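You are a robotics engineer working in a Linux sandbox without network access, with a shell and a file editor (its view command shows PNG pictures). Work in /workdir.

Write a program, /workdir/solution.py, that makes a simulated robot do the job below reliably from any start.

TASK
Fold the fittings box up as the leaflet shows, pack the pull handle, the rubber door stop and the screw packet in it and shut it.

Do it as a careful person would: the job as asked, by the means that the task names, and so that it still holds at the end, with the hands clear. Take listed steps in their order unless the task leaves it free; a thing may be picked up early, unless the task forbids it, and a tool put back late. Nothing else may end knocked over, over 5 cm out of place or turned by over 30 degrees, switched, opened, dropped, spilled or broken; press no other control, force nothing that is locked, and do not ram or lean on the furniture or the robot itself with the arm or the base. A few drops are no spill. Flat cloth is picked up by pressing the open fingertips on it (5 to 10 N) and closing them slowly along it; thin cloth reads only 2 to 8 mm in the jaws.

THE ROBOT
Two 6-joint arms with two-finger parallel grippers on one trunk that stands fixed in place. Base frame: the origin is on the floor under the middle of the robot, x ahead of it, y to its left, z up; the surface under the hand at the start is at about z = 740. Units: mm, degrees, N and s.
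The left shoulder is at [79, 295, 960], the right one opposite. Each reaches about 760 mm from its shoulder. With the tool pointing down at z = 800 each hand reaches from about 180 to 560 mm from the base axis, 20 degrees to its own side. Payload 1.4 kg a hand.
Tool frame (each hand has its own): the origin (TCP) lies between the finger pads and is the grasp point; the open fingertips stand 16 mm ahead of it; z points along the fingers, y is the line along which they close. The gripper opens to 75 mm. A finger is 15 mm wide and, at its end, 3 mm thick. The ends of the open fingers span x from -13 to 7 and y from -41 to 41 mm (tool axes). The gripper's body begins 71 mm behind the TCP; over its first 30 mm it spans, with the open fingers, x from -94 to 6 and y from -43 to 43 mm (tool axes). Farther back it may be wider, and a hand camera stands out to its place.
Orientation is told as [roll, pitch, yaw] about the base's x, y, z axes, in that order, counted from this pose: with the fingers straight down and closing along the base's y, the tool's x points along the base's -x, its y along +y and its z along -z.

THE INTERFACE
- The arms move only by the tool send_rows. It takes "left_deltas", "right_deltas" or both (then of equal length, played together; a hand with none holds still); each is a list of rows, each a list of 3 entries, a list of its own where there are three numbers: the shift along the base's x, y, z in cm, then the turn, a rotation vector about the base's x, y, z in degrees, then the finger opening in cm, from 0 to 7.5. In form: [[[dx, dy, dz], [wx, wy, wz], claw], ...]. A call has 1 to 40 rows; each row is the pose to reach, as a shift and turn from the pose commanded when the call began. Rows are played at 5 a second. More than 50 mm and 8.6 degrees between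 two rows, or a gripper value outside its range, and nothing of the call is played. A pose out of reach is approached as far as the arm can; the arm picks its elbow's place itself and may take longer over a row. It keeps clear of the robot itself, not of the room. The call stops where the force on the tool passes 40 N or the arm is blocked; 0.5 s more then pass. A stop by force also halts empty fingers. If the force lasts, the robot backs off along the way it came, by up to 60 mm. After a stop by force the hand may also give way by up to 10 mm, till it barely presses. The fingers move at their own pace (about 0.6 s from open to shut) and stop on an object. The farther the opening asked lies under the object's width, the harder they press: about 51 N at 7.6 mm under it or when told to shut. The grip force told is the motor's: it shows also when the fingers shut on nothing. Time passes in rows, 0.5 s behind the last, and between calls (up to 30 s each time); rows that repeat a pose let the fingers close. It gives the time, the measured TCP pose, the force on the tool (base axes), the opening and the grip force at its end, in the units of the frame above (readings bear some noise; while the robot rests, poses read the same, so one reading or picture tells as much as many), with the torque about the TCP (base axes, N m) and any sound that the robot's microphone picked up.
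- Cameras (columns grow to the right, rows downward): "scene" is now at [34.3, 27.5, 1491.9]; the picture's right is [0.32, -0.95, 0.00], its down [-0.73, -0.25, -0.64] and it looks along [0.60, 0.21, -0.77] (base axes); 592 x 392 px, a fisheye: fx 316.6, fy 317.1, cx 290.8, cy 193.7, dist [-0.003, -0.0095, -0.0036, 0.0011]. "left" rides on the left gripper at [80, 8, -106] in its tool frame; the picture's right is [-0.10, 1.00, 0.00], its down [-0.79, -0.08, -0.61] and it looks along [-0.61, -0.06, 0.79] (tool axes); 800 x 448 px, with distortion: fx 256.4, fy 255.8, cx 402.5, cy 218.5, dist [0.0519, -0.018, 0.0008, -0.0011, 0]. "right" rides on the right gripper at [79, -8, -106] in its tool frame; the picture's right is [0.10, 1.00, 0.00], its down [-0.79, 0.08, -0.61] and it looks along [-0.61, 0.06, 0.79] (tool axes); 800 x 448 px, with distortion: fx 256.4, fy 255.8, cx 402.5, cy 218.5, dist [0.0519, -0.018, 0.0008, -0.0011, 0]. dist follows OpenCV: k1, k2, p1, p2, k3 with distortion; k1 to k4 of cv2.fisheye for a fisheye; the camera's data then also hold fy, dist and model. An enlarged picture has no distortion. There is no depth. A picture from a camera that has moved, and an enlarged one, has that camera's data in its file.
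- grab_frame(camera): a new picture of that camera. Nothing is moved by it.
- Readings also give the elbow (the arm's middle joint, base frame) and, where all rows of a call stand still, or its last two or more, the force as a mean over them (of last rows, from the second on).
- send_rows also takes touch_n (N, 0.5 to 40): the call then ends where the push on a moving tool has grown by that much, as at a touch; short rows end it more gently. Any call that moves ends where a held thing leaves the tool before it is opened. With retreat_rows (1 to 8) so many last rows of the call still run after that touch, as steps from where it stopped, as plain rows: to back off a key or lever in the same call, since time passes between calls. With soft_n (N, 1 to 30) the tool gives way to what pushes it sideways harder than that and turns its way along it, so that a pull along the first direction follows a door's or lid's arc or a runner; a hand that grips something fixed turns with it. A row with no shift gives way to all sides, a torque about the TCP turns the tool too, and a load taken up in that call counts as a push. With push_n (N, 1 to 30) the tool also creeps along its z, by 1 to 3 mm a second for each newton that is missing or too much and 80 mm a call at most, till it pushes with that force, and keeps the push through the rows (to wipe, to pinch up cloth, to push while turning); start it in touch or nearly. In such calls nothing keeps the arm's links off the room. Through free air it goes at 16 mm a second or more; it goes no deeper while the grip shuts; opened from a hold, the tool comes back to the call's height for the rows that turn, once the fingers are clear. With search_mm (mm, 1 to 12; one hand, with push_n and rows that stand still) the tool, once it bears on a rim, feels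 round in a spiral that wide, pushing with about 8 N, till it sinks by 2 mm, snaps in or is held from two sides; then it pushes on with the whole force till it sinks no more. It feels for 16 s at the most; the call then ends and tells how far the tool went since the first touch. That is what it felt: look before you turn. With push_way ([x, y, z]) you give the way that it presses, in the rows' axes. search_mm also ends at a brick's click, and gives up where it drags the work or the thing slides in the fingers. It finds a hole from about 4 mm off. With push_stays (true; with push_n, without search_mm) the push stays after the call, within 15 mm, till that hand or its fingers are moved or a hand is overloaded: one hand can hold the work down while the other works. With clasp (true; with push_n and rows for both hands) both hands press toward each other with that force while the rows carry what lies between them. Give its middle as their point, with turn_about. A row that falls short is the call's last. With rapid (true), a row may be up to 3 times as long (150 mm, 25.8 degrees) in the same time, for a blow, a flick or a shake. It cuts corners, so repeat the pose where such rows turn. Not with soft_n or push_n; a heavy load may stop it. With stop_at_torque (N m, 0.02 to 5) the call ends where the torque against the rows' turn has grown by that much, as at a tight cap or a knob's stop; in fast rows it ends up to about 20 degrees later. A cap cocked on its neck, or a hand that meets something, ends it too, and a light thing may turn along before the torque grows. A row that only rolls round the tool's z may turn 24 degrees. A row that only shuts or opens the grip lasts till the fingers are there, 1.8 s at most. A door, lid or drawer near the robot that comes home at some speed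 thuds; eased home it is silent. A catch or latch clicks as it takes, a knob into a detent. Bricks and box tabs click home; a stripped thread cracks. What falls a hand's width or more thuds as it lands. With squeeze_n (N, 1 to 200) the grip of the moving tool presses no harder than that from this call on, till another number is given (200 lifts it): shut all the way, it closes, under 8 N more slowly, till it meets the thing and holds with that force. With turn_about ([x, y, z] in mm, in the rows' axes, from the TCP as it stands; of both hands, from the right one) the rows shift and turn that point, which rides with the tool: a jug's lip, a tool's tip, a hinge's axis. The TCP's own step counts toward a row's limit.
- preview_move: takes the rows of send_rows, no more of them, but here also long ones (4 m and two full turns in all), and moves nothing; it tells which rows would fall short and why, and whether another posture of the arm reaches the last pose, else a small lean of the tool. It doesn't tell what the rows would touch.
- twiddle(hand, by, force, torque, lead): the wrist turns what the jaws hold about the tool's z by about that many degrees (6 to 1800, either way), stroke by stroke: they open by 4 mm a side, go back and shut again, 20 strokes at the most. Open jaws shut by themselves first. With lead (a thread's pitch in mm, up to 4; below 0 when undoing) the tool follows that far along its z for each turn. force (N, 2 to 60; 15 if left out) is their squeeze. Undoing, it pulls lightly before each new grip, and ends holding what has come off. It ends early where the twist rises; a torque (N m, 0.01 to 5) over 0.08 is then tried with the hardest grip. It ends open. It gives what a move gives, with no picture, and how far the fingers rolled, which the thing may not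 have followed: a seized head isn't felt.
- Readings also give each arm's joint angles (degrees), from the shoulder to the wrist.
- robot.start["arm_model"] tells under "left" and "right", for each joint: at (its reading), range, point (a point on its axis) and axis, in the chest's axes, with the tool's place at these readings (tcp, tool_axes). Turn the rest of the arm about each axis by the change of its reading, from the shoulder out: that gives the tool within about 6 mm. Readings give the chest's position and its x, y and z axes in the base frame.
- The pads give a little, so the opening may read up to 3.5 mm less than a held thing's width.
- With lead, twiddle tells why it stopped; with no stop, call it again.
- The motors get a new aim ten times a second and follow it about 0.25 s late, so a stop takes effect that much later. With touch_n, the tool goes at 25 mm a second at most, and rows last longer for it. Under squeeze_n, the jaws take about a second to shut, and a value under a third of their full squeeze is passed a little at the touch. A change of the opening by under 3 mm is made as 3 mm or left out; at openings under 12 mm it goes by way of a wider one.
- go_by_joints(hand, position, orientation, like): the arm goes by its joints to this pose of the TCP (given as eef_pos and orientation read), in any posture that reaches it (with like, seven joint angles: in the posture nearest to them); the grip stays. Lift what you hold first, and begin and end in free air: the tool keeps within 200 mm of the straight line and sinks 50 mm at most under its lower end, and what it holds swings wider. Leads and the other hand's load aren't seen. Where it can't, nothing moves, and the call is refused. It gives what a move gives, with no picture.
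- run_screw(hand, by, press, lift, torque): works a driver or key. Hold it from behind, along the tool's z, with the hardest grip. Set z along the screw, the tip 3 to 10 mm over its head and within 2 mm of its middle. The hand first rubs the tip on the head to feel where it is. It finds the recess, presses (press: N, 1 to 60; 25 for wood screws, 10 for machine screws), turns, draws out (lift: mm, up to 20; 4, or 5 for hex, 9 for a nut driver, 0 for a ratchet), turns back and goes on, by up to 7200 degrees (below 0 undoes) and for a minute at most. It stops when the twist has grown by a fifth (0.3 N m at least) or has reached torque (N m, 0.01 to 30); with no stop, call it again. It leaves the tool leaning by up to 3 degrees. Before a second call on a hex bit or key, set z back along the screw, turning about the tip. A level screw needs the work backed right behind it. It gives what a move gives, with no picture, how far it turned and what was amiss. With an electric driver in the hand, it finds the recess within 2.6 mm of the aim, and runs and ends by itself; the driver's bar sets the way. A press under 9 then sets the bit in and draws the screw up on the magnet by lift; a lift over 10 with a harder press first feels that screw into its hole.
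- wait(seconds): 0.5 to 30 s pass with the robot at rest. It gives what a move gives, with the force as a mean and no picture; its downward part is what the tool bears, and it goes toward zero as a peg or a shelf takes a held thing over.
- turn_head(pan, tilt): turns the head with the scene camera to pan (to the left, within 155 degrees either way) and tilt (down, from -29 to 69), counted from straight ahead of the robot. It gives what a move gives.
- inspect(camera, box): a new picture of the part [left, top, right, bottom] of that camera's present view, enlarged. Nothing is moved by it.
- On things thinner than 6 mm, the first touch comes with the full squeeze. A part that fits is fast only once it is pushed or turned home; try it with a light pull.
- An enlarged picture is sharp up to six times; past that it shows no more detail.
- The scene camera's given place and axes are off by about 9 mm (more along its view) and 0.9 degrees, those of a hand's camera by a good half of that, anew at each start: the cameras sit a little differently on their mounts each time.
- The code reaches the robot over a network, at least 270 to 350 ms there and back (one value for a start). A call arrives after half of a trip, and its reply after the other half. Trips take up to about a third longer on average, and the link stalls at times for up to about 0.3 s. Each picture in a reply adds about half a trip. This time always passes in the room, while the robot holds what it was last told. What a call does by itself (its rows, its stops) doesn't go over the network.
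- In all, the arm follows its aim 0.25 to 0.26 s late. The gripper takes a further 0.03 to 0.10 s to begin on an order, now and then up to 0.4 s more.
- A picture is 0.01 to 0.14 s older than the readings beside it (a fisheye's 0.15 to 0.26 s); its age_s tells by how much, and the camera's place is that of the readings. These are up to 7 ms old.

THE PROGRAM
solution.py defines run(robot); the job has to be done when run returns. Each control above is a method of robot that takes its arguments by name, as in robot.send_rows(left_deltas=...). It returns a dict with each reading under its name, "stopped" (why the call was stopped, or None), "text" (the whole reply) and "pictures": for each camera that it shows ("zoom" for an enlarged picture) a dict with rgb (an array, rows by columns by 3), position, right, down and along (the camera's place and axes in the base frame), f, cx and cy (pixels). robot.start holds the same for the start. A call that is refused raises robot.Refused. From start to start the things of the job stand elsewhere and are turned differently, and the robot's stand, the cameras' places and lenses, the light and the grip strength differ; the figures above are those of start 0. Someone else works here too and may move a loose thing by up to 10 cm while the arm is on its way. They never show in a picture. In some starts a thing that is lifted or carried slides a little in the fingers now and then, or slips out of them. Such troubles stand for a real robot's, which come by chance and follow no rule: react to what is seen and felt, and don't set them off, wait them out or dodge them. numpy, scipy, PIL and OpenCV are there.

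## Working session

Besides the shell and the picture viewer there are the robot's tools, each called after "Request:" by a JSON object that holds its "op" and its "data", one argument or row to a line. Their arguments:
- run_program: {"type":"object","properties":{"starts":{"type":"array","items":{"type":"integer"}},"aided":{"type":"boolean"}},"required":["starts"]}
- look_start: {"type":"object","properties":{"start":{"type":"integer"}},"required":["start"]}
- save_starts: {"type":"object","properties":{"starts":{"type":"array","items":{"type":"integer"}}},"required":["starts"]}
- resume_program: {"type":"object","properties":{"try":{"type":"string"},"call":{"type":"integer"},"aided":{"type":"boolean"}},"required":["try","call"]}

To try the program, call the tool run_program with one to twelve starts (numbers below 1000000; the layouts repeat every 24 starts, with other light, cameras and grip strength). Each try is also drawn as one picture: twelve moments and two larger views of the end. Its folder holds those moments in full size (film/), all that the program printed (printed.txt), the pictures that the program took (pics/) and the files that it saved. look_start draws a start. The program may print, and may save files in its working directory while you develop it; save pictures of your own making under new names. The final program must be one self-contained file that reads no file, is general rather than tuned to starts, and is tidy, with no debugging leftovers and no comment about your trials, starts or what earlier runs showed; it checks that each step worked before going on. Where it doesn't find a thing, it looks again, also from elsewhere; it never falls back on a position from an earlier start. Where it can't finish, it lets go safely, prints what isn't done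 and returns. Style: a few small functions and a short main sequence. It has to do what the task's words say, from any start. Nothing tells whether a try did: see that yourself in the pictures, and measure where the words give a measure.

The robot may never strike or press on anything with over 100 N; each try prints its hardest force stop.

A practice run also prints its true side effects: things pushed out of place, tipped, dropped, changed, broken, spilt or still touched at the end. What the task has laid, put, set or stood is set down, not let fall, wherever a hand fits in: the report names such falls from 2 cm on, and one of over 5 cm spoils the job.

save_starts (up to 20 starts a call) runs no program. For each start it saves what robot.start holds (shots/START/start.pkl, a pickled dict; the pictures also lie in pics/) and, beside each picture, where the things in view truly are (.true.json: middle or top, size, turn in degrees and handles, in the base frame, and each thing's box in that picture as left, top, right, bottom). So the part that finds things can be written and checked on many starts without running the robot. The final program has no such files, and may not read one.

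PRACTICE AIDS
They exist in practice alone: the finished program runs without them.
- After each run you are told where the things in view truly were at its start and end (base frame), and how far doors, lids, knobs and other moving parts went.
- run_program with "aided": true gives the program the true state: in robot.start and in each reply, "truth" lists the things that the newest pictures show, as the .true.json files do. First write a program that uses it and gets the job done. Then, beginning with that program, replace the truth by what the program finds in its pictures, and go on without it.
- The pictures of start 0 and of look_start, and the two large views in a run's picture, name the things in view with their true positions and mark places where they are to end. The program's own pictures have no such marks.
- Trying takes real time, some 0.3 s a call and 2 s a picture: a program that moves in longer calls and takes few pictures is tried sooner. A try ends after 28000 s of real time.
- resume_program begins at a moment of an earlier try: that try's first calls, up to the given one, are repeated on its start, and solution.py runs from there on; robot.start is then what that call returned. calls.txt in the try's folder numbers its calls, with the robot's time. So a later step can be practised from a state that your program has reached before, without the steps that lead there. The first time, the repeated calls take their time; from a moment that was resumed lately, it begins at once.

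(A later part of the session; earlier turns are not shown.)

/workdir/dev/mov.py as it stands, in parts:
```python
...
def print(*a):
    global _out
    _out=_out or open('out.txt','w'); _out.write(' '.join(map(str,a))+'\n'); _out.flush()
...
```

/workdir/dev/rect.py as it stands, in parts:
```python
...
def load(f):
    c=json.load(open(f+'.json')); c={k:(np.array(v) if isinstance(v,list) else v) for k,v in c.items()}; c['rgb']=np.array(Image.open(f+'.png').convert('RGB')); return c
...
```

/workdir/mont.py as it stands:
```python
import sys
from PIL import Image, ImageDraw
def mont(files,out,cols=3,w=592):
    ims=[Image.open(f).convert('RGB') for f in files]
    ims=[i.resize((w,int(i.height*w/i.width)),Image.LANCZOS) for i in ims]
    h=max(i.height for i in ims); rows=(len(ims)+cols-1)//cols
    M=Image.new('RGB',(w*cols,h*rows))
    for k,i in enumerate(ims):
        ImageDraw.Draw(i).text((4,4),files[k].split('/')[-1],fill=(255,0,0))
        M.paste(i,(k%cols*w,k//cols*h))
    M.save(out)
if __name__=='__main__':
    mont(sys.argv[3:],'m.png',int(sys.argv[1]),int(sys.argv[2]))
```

```bash
cd /workdir; cat runs/012*/out.txt; R=runs/012_start12; python3 mont.py 3 592 $(ls $R/pics/*right.png | sed -n '2,10p')
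```

```text
  T  [447.0, -42.0, 741.0] 2.0 0 {}
 t=10.7 r p=[-85.1  -2.1   2.2] dp=[-3.1 -2.1  0.2] dr=[-0.2  0.6 -0. ] F=[ 1.2  1.2 13.9] gap=74.8
  T  [447.0, -42.0, 741.0] 2.0 0 {}
 t=13.6 r p=[-86.8  -2.1   0.8] dp=[-4.8 -2.1 -1.2] dr=[-0.1  1.1 -0.2] F=[-3.7 -1.8 18.8] gap=65.8
  T  [445.0, -43.0, 741.0] 2.0 0 {}
-5 t=15.8 r p=[-91.3  -2.1   1.2] dp=[0.2 0.  0.5] dr=[-0.6 -0.3  0.1] F=[-4.2 -2.4 17.2] gap=65.6
  T  [445.0, -43.0, 741.0] 2.0 0 {'ls': 8}
-12 t=19.2 r p=[-83.1  -0.2  -0.1] dp=[ 8.3  1.9 -1.3] dr=[ 0.5 -1.1  0.6] F=[-2.4 -2.9 15.7] gap=38.0
  T  [440.0, -43.0, 741.0] 2.0 0 {}
-20 t=21.5 r p=[-84.5   2.2  -2.5] dp=[12.1  2.6 -5. ] dr=[ 1.1 -2.4  0.7] F=[-2.8 -2.7 15.1] gap=0.0
  T  [435.0, -42.0, 741.0] 1.0 0 {}
-30 t=23.9 r p=[-101.3    1.3    3.8] dp=[ 1.3 -0.7  0.6] dr=[-0.2 -0.2  0.3] F=[-4.5 -3.4 16.2] gap=0.0
  T  [435.0, -42.0, 741.0] 1.0 0 {}
REACH right [ 39.   75.2  43.   88.  -18.4 -57.3]
REACH right [ 38.6  78.9  36.5  92.7 -19.3 -58.3]
REACH right [ 38.2  84.   27.2  98.9 -20.1 -59.3]
REACH right [ 37.8  91.1  10.8 110.1 -20.9 -60.3]
REACH right [ 37.5  91.6   5.  117.3 -21.7 -61.2]
REACH right [ 37.4  91.7   3.3 119.3 -21.9 -61.4]
NOTE ['right hand out of reach, approached as far as the arm can: row 4 (row 4: joint 4 at its end (1 is at the shoulder); short by 6.0 mm and 1.0 degrees)', 'stopped in row 4 (right hand): the force on the tool passed its limit at 40 N (the readings are from after the stop); the commanded pose is now the measured one']
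-40 t=25.8 r p=[-102.2    2.9    9.1] dp=[0. 0. 0.] dr=[0. 0. 0.] F=[3.1 2.3 0.3] gap=0.0
  T  [441.0, -39.0, 742.0] 1.0 0 {}
REACH right [ 38.9  75.7  40.9  89.9 -18.7 -56.5]
 t=28.1 r p=[-102.     4.1    6.9] dp=[ 0.2  1.2 -2.1] dr=[ 0.  -0.2 -0.4] F=[-7.2 -3.8 16.4] gap=9.2
  T  [444.0, -38.0, 741.0] 1.0 0 {}
REACH right [ 38.9  74.8  40.7  91.  -18.7 -56.5]
REACH right [ 38.9  73.1  39.6  93.7 -18.7 -56.5]
REACH right [ 38.9  72.   38.   96.5 -18.7 -56.5]
REACH right [ 38.9  71.4  36.7  98.4 -18.7 -56.5]
REACH right [ 38.9  71.3  36.1  99.1 -18.7 -56.5]
NOTE ['right hand out of reach, approached as far as the arm can: row 3 (row 3: joint 4 at its end (1 is at the shoulder); short by 23.0 mm and 2.0 degrees)']
  T  [467.0, -29.0, 741.0] 1.0 0 {}
  T  [469.0, -30.0, 741.0] 2.0 0 {}
  T  [447.0, -42.0, 741.0] 2.0 0 {}
 t=11.0 r p=[-84.7  -2.5   2.1] dp=[-2.7 -2.5  0.1] dr=[-0.4  0.7 -0. ] F=[ 1.1  1.3 13.7] gap=74.8
  T  [447.0, -42.0, 741.0] 2.0 0 {}
 t=13.9 r p=[-87.6  -2.4  -0.1] dp=[-5.6 -2.4 -2.1] dr=[-0.4  1.3 -0.1] F=[-2.8 -1.7 26.1] gap=66.8
  T  [445.0, -43.0, 741.0] 2.0 0 {}
-5 t=16.3 r p=[-90.9  -2.9   0.7] dp=[ 0.8 -0.5  0.9] dr=[-0.8 -0.5  0.1] F=[-4.5 -1.5 22.7] gap=66.4
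  T  [445.0, -43.0, 741.0] 2.0 0 {'ls': 8}
-12 t=18.7 r p=[-90.3  -2.8   1.5] dp=[0.8 0.1 0.8] dr=[-0.4 -0.3  0.1] F=[-4.2 -1.8 22.3] gap=65.7
  T  [445.0, -43.0, 741.0] 2.0 0 {'ls': 18}
-20 t=21.3 r p=[-83.7  -1.8  -0.2] dp=[ 7.   1.  -1.8] dr=[ 0.4 -1.   0.4] F=[-2.1 -2.1 21.9] gap=48.4
  T  [444.0, -43.0, 741.0] 2.0 0 {'ls': 4}
-30 t=23.8 r p=[-75.    2.6  -7.4] dp=[ 16.8   4.5 -10. ] dr=[ 1.7 -3.4  1.2] F=[-1.8 -2.3 17.7] gap=0.0
  T  [440.0, -42.0, 741.0] 2.0 0 {'ls': 4}
REACH right [ 38.8  74.9  42.8  90.1 -19.2 -58. ]
REACH right [ 38.3  80.1  33.6  95.9 -20.  -59. ]
REACH right [ 37.8  90.6  12.7 108.2 -20.7 -60.1]
REACH right [ 37.4  91.4   4.  118.  -21.3 -61.1]
REACH right [ 37.1  91.8  -0.9 123.6 -21.7 -61.7]
REACH right [ 37.1  91.8  -1.  123.6 -21.7 -61.7]
NOTE ['stopped in row 5 (right hand): the force on the tool passed its limit at 50 N (the readings are from after the stop); the commanded pose is now the measured one']
-40 t=26.0 r p=[-92.5   3.4   8.1] dp=[0. 0. 0.] dr=[0. 0. 0.] F=[7.7 5.5 3.9] gap=0.0
  T  [444.0, -39.0, 741.0] 1.0 0 {'ls': 4}
REACH right [ 38.6  76.5  38.5  90.  -17.8 -57. ]
 t=28.4 r p=[-91.9   5.    5.7] dp=[ 0.5  1.6 -2.4] dr=[ 0.1 -0.5 -0.5] F=[-4.1 -2.9 20. ] gap=9.1
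  T  [447.0, -38.0, 741.0] 1.0 0 {'ls': 4}
REACH right [ 38.6  75.8  38.3  91.  -17.8 -57. ]
REACH right [ 38.6  74.2  37.1  93.7 -17.8 -57. ]
REACH right [ 38.6  73.2  35.3  96.6 -17.8 -57. ]
REACH right [ 38.6  72.7  33.6  98.7 -17.8 -57. ]
REACH right [ 38.6  72.6  32.7  99.7 -17.8 -57. ]
REACH right [ 38.6  72.6  32.7  99.7 -17.8 -57. ]
NOTE ['right hand out of reach, approached as far as the arm can: row 3 (row 3: joint 4 at its end (1 is at the shoulder); short by 18.0 mm and 2.0 degrees)']
  T  [467.0, -31.0, 741.0] 1.0 0 {'ls': 4}
  T  [468.0, -30.0, 742.0] 2.0 0 {'ls': 4}
```

View /workdir/m.png

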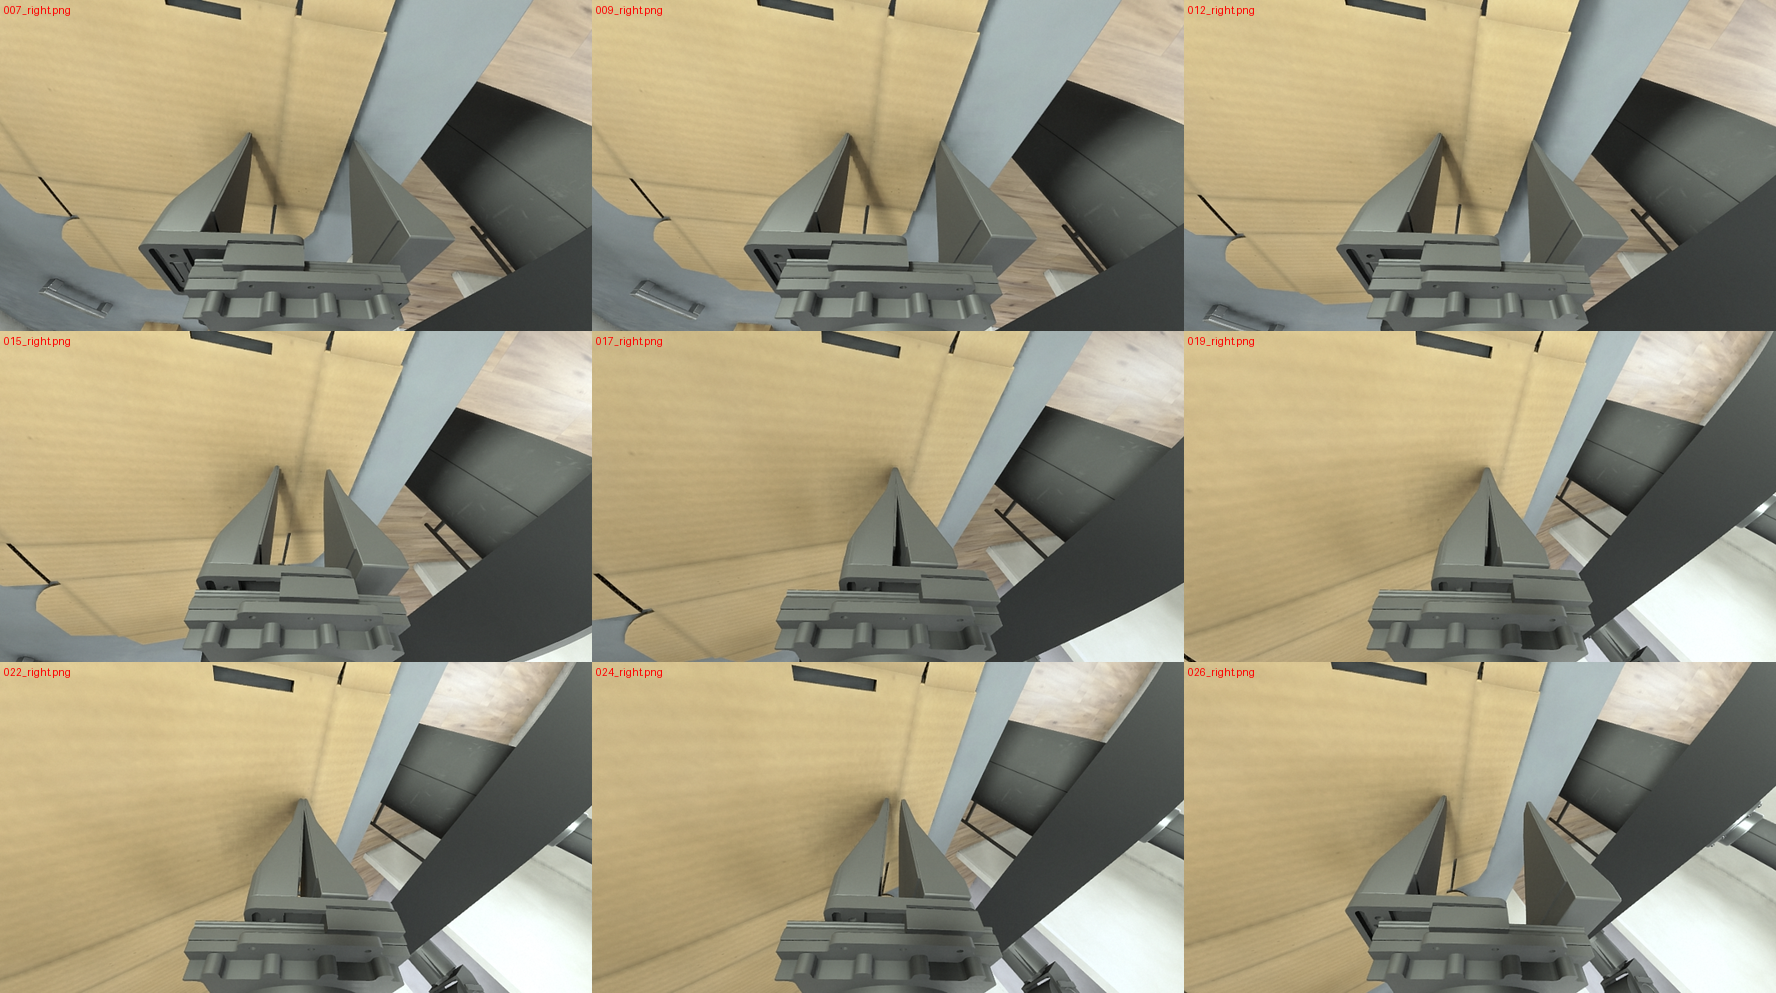

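```bash
cd /workdir && ls && cat dev/base.py && cat dev/mov.py && cat dev/e4.py
```

```text
dev
m.png
m0.png
m1.png
mont.py
pics
runs
shots
solution.py
start0
summ.py
import numpy as np, cv2, pickle
from scipy.spatial.transform import Rotation as Rot
np.set_printoptions(suppress=True, precision=1, linewidth=200)
DOWN = np.diag([-1.0, 1.0, -1.0])
def rot(axis, deg):
    a=np.array({'x':(1,0,0),'y':(0,1,0),'z':(0,0,1)}.get(axis,axis) if isinstance(axis,str) else axis,float)
    return Rot.from_rotvec(a/np.linalg.norm(a)*np.radians(deg)).as_matrix()
def rv(R): return np.degrees(Rot.from_matrix(R).as_rotvec())
class Bot:
    def __init__(s, robot):
        s.r=robot; s.last=robot.start
        s.cmd={h:[*s.read(h), s.last[h+'_finger_gap']] for h in ('left','right')}
    def read(s,h):
        return np.array(s.last[h+'_eef_pos'],float), Rot.from_euler('xyz',s.last[h+'_orientation'],degrees=True).as_matrix()@DOWN
    def go(s, step=30, turn=7, hold=0, **kw):
        ways={h:kw.pop(h) for h in ('left','right') if h in kw}
        ways={h:(w if isinstance(w,list) else [w]) for h,w in ways.items()}
        cur={h:list(s.cmd[h]) for h in ways}; rows={h:[] for h in ways}
        for i in range(max(map(len,ways.values()))):
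            nxt={}
            for h,w in ways.items():
                t=list(w[min(i,len(w)-1)])+[None]*2
                nxt[h]=[cur[h][k] if t[k] is None else np.array(t[k],float) for k in range(3)]
            n=int(np.ceil(max(1,*[max(np.linalg.norm(nxt[h][0]-cur[h][0])/step,np.linalg.norm(rv(nxt[h][1]@cur[h][1].T))/turn) for h in ways])))
            for h in ways:
                d=np.radians(rv(nxt[h][1]@cur[h][1].T))
                for k in range(1,n+1):
                    rows[h].append([cur[h][0]+(nxt[h][0]-cur[h][0])*k/n, Rot.from_rotvec(d*k/n).as_matrix()@cur[h][1], cur[h][2]+(nxt[h][2]-cur[h][2])*k/n])
            cur=nxt
        for h in ways: rows[h]+= [rows[h][-1]]*hold
        N=len(next(iter(rows.values())))
        for a in range(0,N,40):
            args={h+'_deltas':[[list((p-s.cmd[h][0])/10), list(rv(R@s.cmd[h][1].T)), float(np.clip(g/10,0,7.5))] for p,R,g in rows[h][a:a+40]] for h in ways}
            s.last=s.r.send_rows(**args,**kw)
            for h in ways: s.cmd[h]=list(rows[h][a:a+40][-1])
            if s.last['stopped']:
                print('STOPPED',s.last['stopped'])
                for h in ways: s.cmd[h][:2]=s.read(h)
                break
        return s.last
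    def show(s,h,tag=''):
        p,R=s.read(h)
        print(f"{tag} t={s.last['t']} {h} p={p} dp={p-s.cmd[h][0]} dr={rv(R@s.cmd[h][1].T)} F={np.array(s.last[h+'_force'])} gap={s.last[h+'_finger_gap']} q={np.array(s.last[h+'_joint angles'])}")
def project(c,P):
    P=np.atleast_2d(P)-c['position']; X=np.stack([P@c['right'],P@c['down'],P@c['along']],-1)
    x,y=X[:,0]/X[:,2],X[:,1]/X[:,2]; r2=x*x+y*y
    if c.get('model')=='fisheye':
        r=np.sqrt(r2)+1e-9; t=np.arctan(r); k=c['dist']; f=t*(1+k[0]*t**2+k[1]*t**4+k[2]*t**6+k[3]*t**8)/r; x,y=x*f,y*f
    elif c.get('model')=='radial':
        k=c['dist']; f=1+k[0]*r2+k[1]*r2**2; x,y=x*f+2*k[2]*x*y+k[3]*(r2+2*x*x), y*f+k[2]*(r2+2*y*y)+2*k[3]*x*y
    return np.stack([c['cx']+c['f']*x,c['cy']+c.get('fy',c['f'])*y],-1)
SIDE={'left':1,'right':-1}
def fk(h,q):
    R=rot('z',q[0]); p=np.array([60,300*SIDE[h],960.])+R@[21,0,0]
    for a,l in zip(q[1:4],([0,0,264],[-60,0,245],[.9,0,73.6])):
        R=R@rot('y',a); p=p+R@l
    R=R@rot('x',q[4])@rot('z',q[5])
    return p+R@[44,0,166.6],R
def ik(h,p,R):
    w=p-R@[44,0,166.6]-[60,300*SIDE[h],960]
    az=np.degrees(np.arctan2(w[1],w[0]))
    phi,a,b=Rot.from_matrix(rot('z',-az)@R).as_euler('YXZ',degrees=True); phi%=360
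    e=rot('z',-az)@w-[21,0,0]-rot('y',phi)@[.9,0,73.6]
    d=np.hypot(e[0],e[2]); L=np.hypot(60,245)
    c=(d*d-264**2-L*L)/(2*264*L); bend=np.arccos(np.clip(c,-1,1))
    q2=np.degrees(np.arctan2(e[0],e[2])-np.arctan2(L*np.sin(bend),264+L*np.cos(bend)))
    q3=np.degrees(bend+np.arctan2(60,245))
    if c>1: q3-=(d-264-L)
    return np.array([az,q2,q3,phi-q2-q3,a,b])
def joints(r,h):
    q=r[h+'_joint angles']; s=-SIDE[h]
    return np.array([s*q[0],q[1],q[3],q[4],s*(q[5]-90),s*q[6]])
BAND=np.array([.37,1.5,1.0,1.25,1.12,.95])
KP=np.array([80,80,80,10,10,10.])
TIP=np.array([3,0,16.])
def jac(h,q,c=0):
    def tip(q):
        p,R=fk(h,q); return p+R@(TIP+[0,c,0])
    return np.array([(tip(q+e*.01)-tip(q))/1000/np.radians(.01) for e in np.eye(6)]).T
class Arms:
    def __init__(s,robot):
        s.r=robot; s.last=robot.start; s.H=('left','right')
        s.c={h:0 for h in s.H}; s.cmd={h:s.q(h) for h in s.H}; s.aim={h:[*s.tip(h),s.last[h+'_finger_gap'],np.zeros(3)] for h in s.H}
        s.sg={h:np.zeros(6) for h in s.H}; s.c={h:0 for h in s.H}; s.O=np.zeros(3); s.B=np.eye(3)
    def read(s,h):
        return np.array(s.last[h+'_eef_pos'],float), Rot.from_euler('xyz',s.last[h+'_orientation'],degrees=True).as_matrix()@DOWN
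    def q(s,h): return ik(h,*s.read(h))
    def tip(s,h):
        p,R=s.read(h); return p+R@(TIP+[0,s.c[h],0]),R
    def point(s,h,c):
        s.aim[h][0]=s.aim[h][0]+s.aim[h][1]@[0,c-s.c[h],0]; s.c[h]=c
    def at(s,h): return s.B.T@(s.tip(h)[0]-s.O)
    def go(s,step=30,turn=6,hold=0,**kw):
        ways={h:kw.pop(h) for h in s.H if h in kw}
        ways={h:(w if isinstance(w,list) else [w]) for h,w in ways.items()}
        keys=[{h:list(s.aim[h]) for h in ways}]; S=[0]; dirs=[]
        for i in range(max(map(len,ways.values()))):
            cur=keys[-1]; nxt={}
            for h,w in ways.items():
                t=w[min(i,len(w)-1)]
                nxt[h]=[s.O+s.B@t['p'] if 'p' in t else cur[h][0], s.B@t['R'] if 'R' in t else cur[h][1], t.get('g',cur[h][2]), s.B@t.get('f',np.zeros(3))]
            d=[np.r_[nxt[h][0]-cur[h][0],5*rv(nxt[h][1]@cur[h][1].T),2*(nxt[h][3]-cur[h][3])] for h in ways]
            S.append(S[-1]+max(.01,*map(np.linalg.norm,d))); d=np.hstack(d); dirs.append(d/(np.linalg.norm(d)+1e-9)); keys.append(nxt)
        S=np.array(S); vc=np.array([4]+[min(step,6/(np.linalg.norm(a-b)+1e-6)) for a,b in zip(dirs,dirs[1:])]+[1])
        rows={h:[] for h in ways}; x=0
        while x<S[-1]:
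            for _ in range(10): x+=min(step,np.sqrt(vc**2+2*np.where(S>x,7,14)*abs(S-x)).min())/10
            i=min(np.searchsorted(S,x),len(S)-1); k=min(1,(x-S[i-1])/(S[i]-S[i-1]))
            for h in ways:
                A,B=keys[i-1][h],keys[i][h]
                w=[a+(b-a)*k for a,b in zip(A,B)]; w[1]=Rot.from_rotvec(np.radians(rv(B[1]@A[1].T))*k).as_matrix()@A[1]; rows[h].append(w)
        cur=keys[-1]
        out={}
        for h in ways:
            q0=s.q(h); out[h]=[]; c0=s.cmd[h]
            for p,R,g,f in rows[h]:
                q=ik(h,p-R@(TIP+[0,s.c[h],0]),R)
                if q[2]<16 or abs(q[3])>86 or abs(q[4])>86 or abs(q[5])>116: print('REACH',h,q)
                s.sg[h]=np.clip(s.sg[h]+(q-q0)/.1,-1,1); q0=q
                c=q+BAND*s.sg[h]+np.degrees(jac(h,q,s.c[h]).T@f/KP)
                out[h].append((c,g))
            s.aim[h]=cur[h]
        # split rows that are too long
        seq=[]; prev={h:s.cmd[h] for h in ways}
        for k in range(len(out[h])):
            n=1
            for h in ways:
                (p0,R0),(p1,R1)=fk(h,prev[h]),fk(h,out[h][k][0]); n=max(n,int(np.ceil(max(np.linalg.norm(p1-p0)/48,np.linalg.norm(rv(R1@R0.T))/8.3))))
            for i in range(1,n+1): seq.append({h:(prev[h]+(out[h][k][0]-prev[h])*i/n,out[h][k][1]) for h in ways})
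            prev={h:out[h][k][0] for h in ways}
        seq+=[seq[-1]]*hold
        for a in range(0,len(seq),40):
            args={}
            for h in ways:
                p0,R0=fk(h,s.cmd[h]); args[h+'_deltas']=[]
                for row in seq[a:a+40]:
                    p,R=fk(h,row[h][0]); args[h+'_deltas'].append([list((p-p0)/10),list(rv(R@R0.T)),float(np.clip(row[h][1]/10,0,7.5))])
                s.cmd[h]=row[h][0]
            s.last=s.r.send_rows(**args,**kw)
            extra=[l for l in s.last['text'].split('\n') if not l.startswith(('t:','left_','right_','chest','head','truth','stops so far')) and 'joints allow' not in l]
            if extra or s.last['stopped']: print('NOTE',extra)
            if 'commanded pose is now the measured' in s.last['text']:
                for h in ways: s.cmd[h]=s.q(h); s.aim[h][:2]=s.tip(h); s.sg[h]*=0
                break
        return s.last
    def show(s,h,tag=''):
        p,R=s.tip(h)
        print(f"{tag} t={s.last['t']} {h[0]} p={s.B.T@(p-s.O)} dp={s.B.T@(p-s.aim[h][0])} dr={rv(R@s.aim[h][1].T)} F={s.B.T@np.array(s.last[h+'_force'])} gap={s.last[h+'_finger_gap']}")
    def truth(s,cam='scene',zoom=None,w=60,tag=''):
        r=s.r.grab_frame(camera=cam)
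        T={t['name']:t for t in r['truth']}
        if zoom is not None:
            u=project(r['pictures'][cam],s.O+s.B@zoom)[0]; s.r.inspect(camera=cam,box=[int(u[0]-w),int(u[1]-w),int(u[0]+w),int(u[1]+w)])
        b=T.get('fittings box',{})
        print('  T',tag,b.get('centre'),b.get('yaw'),b.get('tilt'),{''.join(w[0] for w in n.split()[2:]):round(t['now']) for n,t in sorted(T.items()) if 'now' in t and n.startswith('fitt') and abs(t['now'])>0.5})
        return T
    def frame(s,T):
        b=T['fittings box']; s.O=np.array([*b['centre'][:2],740.]); s.B=rot('z',b['yaw'])
def W(p=None,R=None,g=None,f=None):
    return {k:np.array(v,float) for k,v in dict(p=p,R=R,g=g,f=f).items() if v is not None}
def ori(yaw,tx=0,ty=0):
    "camera on the side opposite to heading yaw; tip leaning tx toward +x and ty toward +y"
    d=np.array([np.tan(np.radians(tx)),np.tan(np.radians(ty)),-1]); d/=np.linalg.norm(d)
    ax=np.cross([0,0,-1],d); n=np.linalg.norm(ax)
    return (rot(ax,np.degrees(np.arcsin(n))) if n>1e-9 else np.eye(3))@rot('z',yaw)@DOWN
def cs(a): return np.cos(np.radians(a)),np.sin(np.radians(a))
import os
_out=None
def print(*a):
    global _out
    _out=_out or open('out.txt','w'); _out.write(' '.join(map(str,a))+'\n'); _out.flush()
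def startno(): return int(os.getcwd().split('start')[-1].split('_')[0])
def run(robot):
    N,S=[(15,10),(20,14)][startno()//24]
    b=Arms(robot); robot.turn_head(pan=-10,tilt=65); b.frame(b.truth()); h='right'
    b.point(h,-37.5)
    R=ori(90,2.3,0)
    b.go(left=W([-50,300,150],DOWN,75),right=W([-82,0,100],R,g=75))
    b.go(right=W([-82,0,20],R))
    b.go(step=6,right=[W([-82,0,2],R),W(f=[0,0,-8])]); b.show(h); b.truth(h)
    b.go(right=W(g=0,f=[0,0,-N]),hold=5,squeeze_n=S); b.show(h); b.truth(h)
    for a in (-5,-12,-20,-30,-40):
        b.point(h,-b.last['right_finger_gap']/2); p=b.at(h)
        b.go(step=10,right=W(p,ori(90,a,0),f=[0,0,-N])); b.show(h,a); b.truth(h)
    p=b.at(h); g=b.last['right_finger_gap']
    b.go(right=W(g=min(75,g+10),f=[0,0,-N]),hold=3); b.show(h); b.truth(h)
    b.go(right=W(p+[0,0,60],g=75)); b.truth(h)
    robot.wait(seconds=10); b.truth('scene',zoom=[0,0,0])
```

View /workdir/start0/pics/000_scene.png

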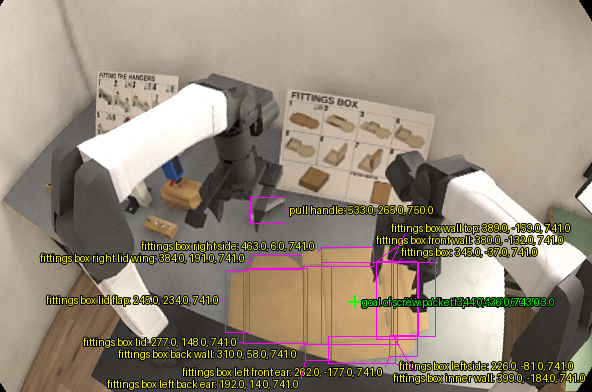

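```bash
cd /workdir && ls runs pics && ls runs/003*/pics | head -30 && cat summ.py mont.py && python3 -c "
import json
T=json.load(open('shots/12/pics/000_scene.true.json'))
print(json.dumps(T)[:5000])
"
```

```text
pics:

runs:
003_start1
004_start1
005_start10
005_start12
005_start46
006_start12
007_start12
008_start12
008_start36
008_start60
008_start84
009_start12
009_start36
010_start12
010_start36
011_start12
011_start36
012_start12
012_start36
000_left.json
000_left.png
000_right.json
000_right.png
000_scene.json
000_scene.png
002_scene.json
002_scene.png
003_zoom.json
003_zoom.png
004_zoom.json
004_zoom.png
005_zoom.json
005_zoom.png
006_zoom.json
006_zoom.png
007_zoom.json
007_zoom.png
008_zoom.json
008_zoom.png
import json,pickle,numpy as np,glob
np.set_printoptions(suppress=True,precision=1)
def things(s):
    T={}
    for f in glob.glob(f'shots/{s}/pics/*.true.json'):
        for t in json.load(open(f))['things']: T[t['name']]=t
    return T
if __name__=='__main__':
  for s in range(24):
    T=things(s); d=pickle.load(open(f'shots/{s}/start.pkl','rb'))
    b=T['fittings box']
    lid=T.get('fittings box lid') or T.get('fittings box back wall')
    ld=None
    if lid:
      v=np.array(lid['centre'])-b['centre']; ld=round(np.degrees(np.arctan2(v[1],v[0])))
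    print(s,b['centre'],b['size'],b['yaw'],'lid',ld,len(T),'|',*[(n[:4],T[n]['centre'][:2],T[n]['size'],T[n]['yaw']) if n in T else None for n in ['pull handle','rubber door stop','screw packet']])
import sys
from PIL import Image, ImageDraw
def mont(files,out,cols=3,w=592):
    ims=[Image.open(f).convert('RGB') for f in files]
    ims=[i.resize((w,int(i.height*w/i.width)),Image.LANCZOS) for i in ims]
    h=max(i.height for i in ims); rows=(len(ims)+cols-1)//cols
    M=Image.new('RGB',(w*cols,h*rows))
    for k,i in enumerate(ims):
        ImageDraw.Draw(i).text((4,4),files[k].split('/')[-1],fill=(255,0,0))
        M.paste(i,(k%cols*w,k//cols*h))
    M.save(out)
if __name__=='__main__':
    mont(sys.argv[3:],'m.png',int(sys.argv[1]),int(sys.argv[2]))
{"time_s": 0.0, "things": [{"name": "fittings box", "centre": [447.0, -42.0, 741.0], "size": [203.0, 153.0, 3.0], "yaw": 2.0, "tilt": 0, "foot_top_z": [740.0, 743.0], "box": [345, 146, 408, 231]}, {"name": "pull handle", "centre": [635.0, 328.0, 750.0], "size": [112.0, 16.0, 21.0], "yaw": 116.0, "tilt": 0, "foot_top_z": [740.0, 761.0], "box": [273, 86, 296, 94]}, {"name": "fittings box inside", "top": [447.0, -41.0, 743.0], "size": [176.0, 116.0], "yaw": 2.0}, {"name": "rubber door stop", "centre": [421.0, 350.0, 750.0], "size": [38.0, 38.0, 21.0], "yaw": -3.0, "tilt": 0, "foot_top_z": [740.0, 761.0], "box": [243, 131, 257, 145]}, {"name": "screw packet", "centre": [433.0, -299.0, 750.0], "size": [60.0, 40.0, 20.0], "yaw": 149.0, "tilt": 0, "foot_top_z": [740.0, 760.0], "box": [453, 214, 478, 240]}, {"name": "fittings box left lid wing", "centre": [324.0, 153.0, 741.0], "handles": [[309.0, 164.0, 741.0]], "moves": "turns", "axis": [-0.04, 1.0, 0.0], "pivot": [343.0, 151.0, 741.0], "now": 0.0, "shut_open": [90.0, 0.0], "box":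 [278, 180, 326, 205]}, {"name": "fittings box left side", "centre": [321.0, -47.0, 741.0], "moves": "turns", "axis": [-0.04, 1.0, 0.0], "pivot": [346.0, -46.0, 741.0], "now": 0.0, "shut_open": [90.0, 0.0], "box": [339, 207, 399, 248]}, {"name": "fittings box left back ear", "centre": [317.0, 54.0, 741.0], "handles": [[327.0, 75.0, 741.0]], "moves": "turns", "axis": [1.0, 0.04, 0.0], "pivot": [318.0, 26.0, 741.0], "now": 0.0, "shut_open": [90.0, 0.0], "box": [320, 201, 345, 225]}, {"name": "fittings box left front ear", "centre": [325.0, -149.0, 741.0], "handles": [[336.0, -172.0, 741.0]], "moves": "turns", "axis": [-1.0, -0.04, 0.0], "pivot": [323.0, -120.0, 741.0], "now": -0.0, "shut_open": [90.0, 0.0], "box": [393, 230, 414, 252]}, {"name": "fittings box lid", "centre": [440.0, 155.0, 741.0], "moves": "turns", "axis": [1.0, 0.04, 0.0], "pivot": [442.0, 83.0, 741.0], "now": 0.0, "shut_open": [90.0, 0.0], "box": [277, 129, 352, 199]}, {"name": "fittings box lid flap", "centre": [436.0, 246.0, 741.0], "handles": [[436.0, 259.0, 741.0]], "moves": "turns", "axis": [1.0, 0.04, 0.0], "pivot": [437.0, 226.0, 741.0], "now": 0.0, "shut_open": [90.0, 0.0], "box": [267, 129, 304, 177]}, {"name": "fittings box back wall", "centre": [443.0, 59.0, 741.0], "moves": "turns", "axis": [1.0, 0.04, 0.0], "pivot": [444.0, 34.0, 741.0], "now": -0.0, "shut_open": [90.0, 0.0], "box": [327, 141, 368, 208]}, {"name": "fittings box front wall", "centre": [451.0, -144.0, 741.0], "moves": "turns", "axis": [-1.0, -0.04, 0.0], "pivot": [450.0, -119.0, 741.0], "now": -0.0, "shut_open": [90.0, 0.0], "box": [400, 200, 424, 237]}, {"name": "fittings box wall top", "centre": [452.0, -171.0, 741.0], "moves": "turns", "axis": [-1.0, -0.04, 0.0], "pivot": [452.0, -168.0, 741.0], "now": -0.0, "shut_open": [90.0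, 0.0]}, {"name": "fittings box inner wall", "centre": [453.0, -199.0, 741.0], "handles": [[454.0, -215.0, 741.0]], "moves": "turns", "axis": [-1.0, -0.04, 0.0], "pivot": [452.0, -175.0, 741.0], "now": -0.0, "shut_open": [90.0, 0.0], "box": [427, 222, 440, 242]}, {"name": "fittings box right lid wing", "centre": [555.0, 162.0, 741.0], "handles": [[569.0, 174.0, 741.0]], "moves": "turns", "axis": [0.04, -1.0, 0.0], "pivot": [537.0, 159.0, 741.0], "now": 0.0, "shut_open": [90.0, 0.0], "box": [323, 122, 350, 141]}]}
```

```bash
cd /workdir && python3 mont.py 3 600 runs/003_start1/pics/00[3-8]_zoom.png; cat runs/012_start36/out.txt; cat runs/012_start36/printed.txt | tail -30; ls runs/012_start36 runs/012_start36/film
```

```text
  T  [447.0, -42.0, 741.0] 2.0 0 {}
 t=11.0 r p=[-84.7  -2.5   2.1] dp=[-2.7 -2.5  0.1] dr=[-0.4  0.7 -0. ] F=[ 1.1  1.3 13.7] gap=74.8
  T  [447.0, -42.0, 741.0] 2.0 0 {}
 t=13.9 r p=[-87.6  -2.4  -0.1] dp=[-5.6 -2.4 -2.1] dr=[-0.4  1.3 -0.1] F=[-2.8 -1.7 26.1] gap=66.8
  T  [445.0, -43.0, 741.0] 2.0 0 {}
-5 t=16.3 r p=[-90.9  -2.9   0.7] dp=[ 0.8 -0.5  0.9] dr=[-0.8 -0.5  0.1] F=[-4.5 -1.5 22.7] gap=66.4
  T  [445.0, -43.0, 741.0] 2.0 0 {'ls': 8}
-12 t=18.7 r p=[-90.3  -2.8   1.5] dp=[0.8 0.1 0.8] dr=[-0.4 -0.3  0.1] F=[-4.2 -1.8 22.3] gap=65.7
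  T  [445.0, -43.0, 741.0] 2.0 0 {'ls': 18}
-20 t=21.3 r p=[-83.7  -1.8  -0.2] dp=[ 7.   1.  -1.8] dr=[ 0.4 -1.   0.4] F=[-2.1 -2.1 21.9] gap=48.4
  T  [444.0, -43.0, 741.0] 2.0 0 {'ls': 4}
-30 t=23.8 r p=[-75.    2.6  -7.4] dp=[ 16.8   4.5 -10. ] dr=[ 1.7 -3.4  1.2] F=[-1.8 -2.3 17.7] gap=0.0
  T  [440.0, -42.0, 741.0] 2.0 0 {'ls': 4}
REACH right [ 38.8  74.9  42.8  90.1 -19.2 -58. ]
REACH right [ 38.3  80.1  33.6  95.9 -20.  -59. ]
REACH right [ 37.8  90.6  12.7 108.2 -20.7 -60.1]
REACH right [ 37.4  91.4   4.  118.  -21.3 -61.1]
REACH right [ 37.1  91.8  -0.9 123.6 -21.7 -61.7]
REACH right [ 37.1  91.8  -1.  123.6 -21.7 -61.7]
NOTE ['stopped in row 5 (right hand): the force on the tool passed its limit at 50 N (the readings are from after the stop); the commanded pose is now the measured one']
-40 t=26.0 r p=[-92.5   3.4   8.1] dp=[0. 0. 0.] dr=[0. 0. 0.] F=[7.7 5.5 3.9] gap=0.0
  T  [444.0, -39.0, 741.0] 1.0 0 {'ls': 4}
REACH right [ 38.6  76.5  38.5  90.  -17.8 -57. ]
 t=28.4 r p=[-91.9   5.    5.7] dp=[ 0.5  1.6 -2.4] dr=[ 0.1 -0.5 -0.5] F=[-4.1 -2.9 20. ] gap=9.1
  T  [447.0, -38.0, 741.0] 1.0 0 {'ls': 4}
REACH right [ 38.6  75.8  38.3  91.  -17.8 -57. ]
REACH right [ 38.6  74.2  37.1  93.7 -17.8 -57. ]
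REACH right [ 38.6  73.2  35.3  96.6 -17.8 -57. ]
REACH right [ 38.6  72.7  33.6  98.7 -17.8 -57. ]
REACH right [ 38.6  72.6  32.7  99.7 -17.8 -57. ]
REACH right [ 38.6  72.6  32.7  99.7 -17.8 -57. ]
NOTE ['right hand out of reach, approached as far as the arm can: row 3 (row 3: joint 4 at its end (1 is at the shoulder); short by 18.0 mm and 2.0 degrees)']
  T  [467.0, -31.0, 741.0] 1.0 0 {'ls': 4}
  T  [468.0, -30.0, 742.0] 2.0 0 {'ls': 4}
runs/012_start36:
calls.txt
film
film.png
out.txt
pics
printed.txt
solution.py

runs/012_start36/film:
00_0s.png
01_2s.png
02_9s.png
03_9s.png
04_14s.png
05_19s.png
06_24s.png
07_30s.png
08_42s.png
09_42s.png
10_42s.png
11_43s.png
```

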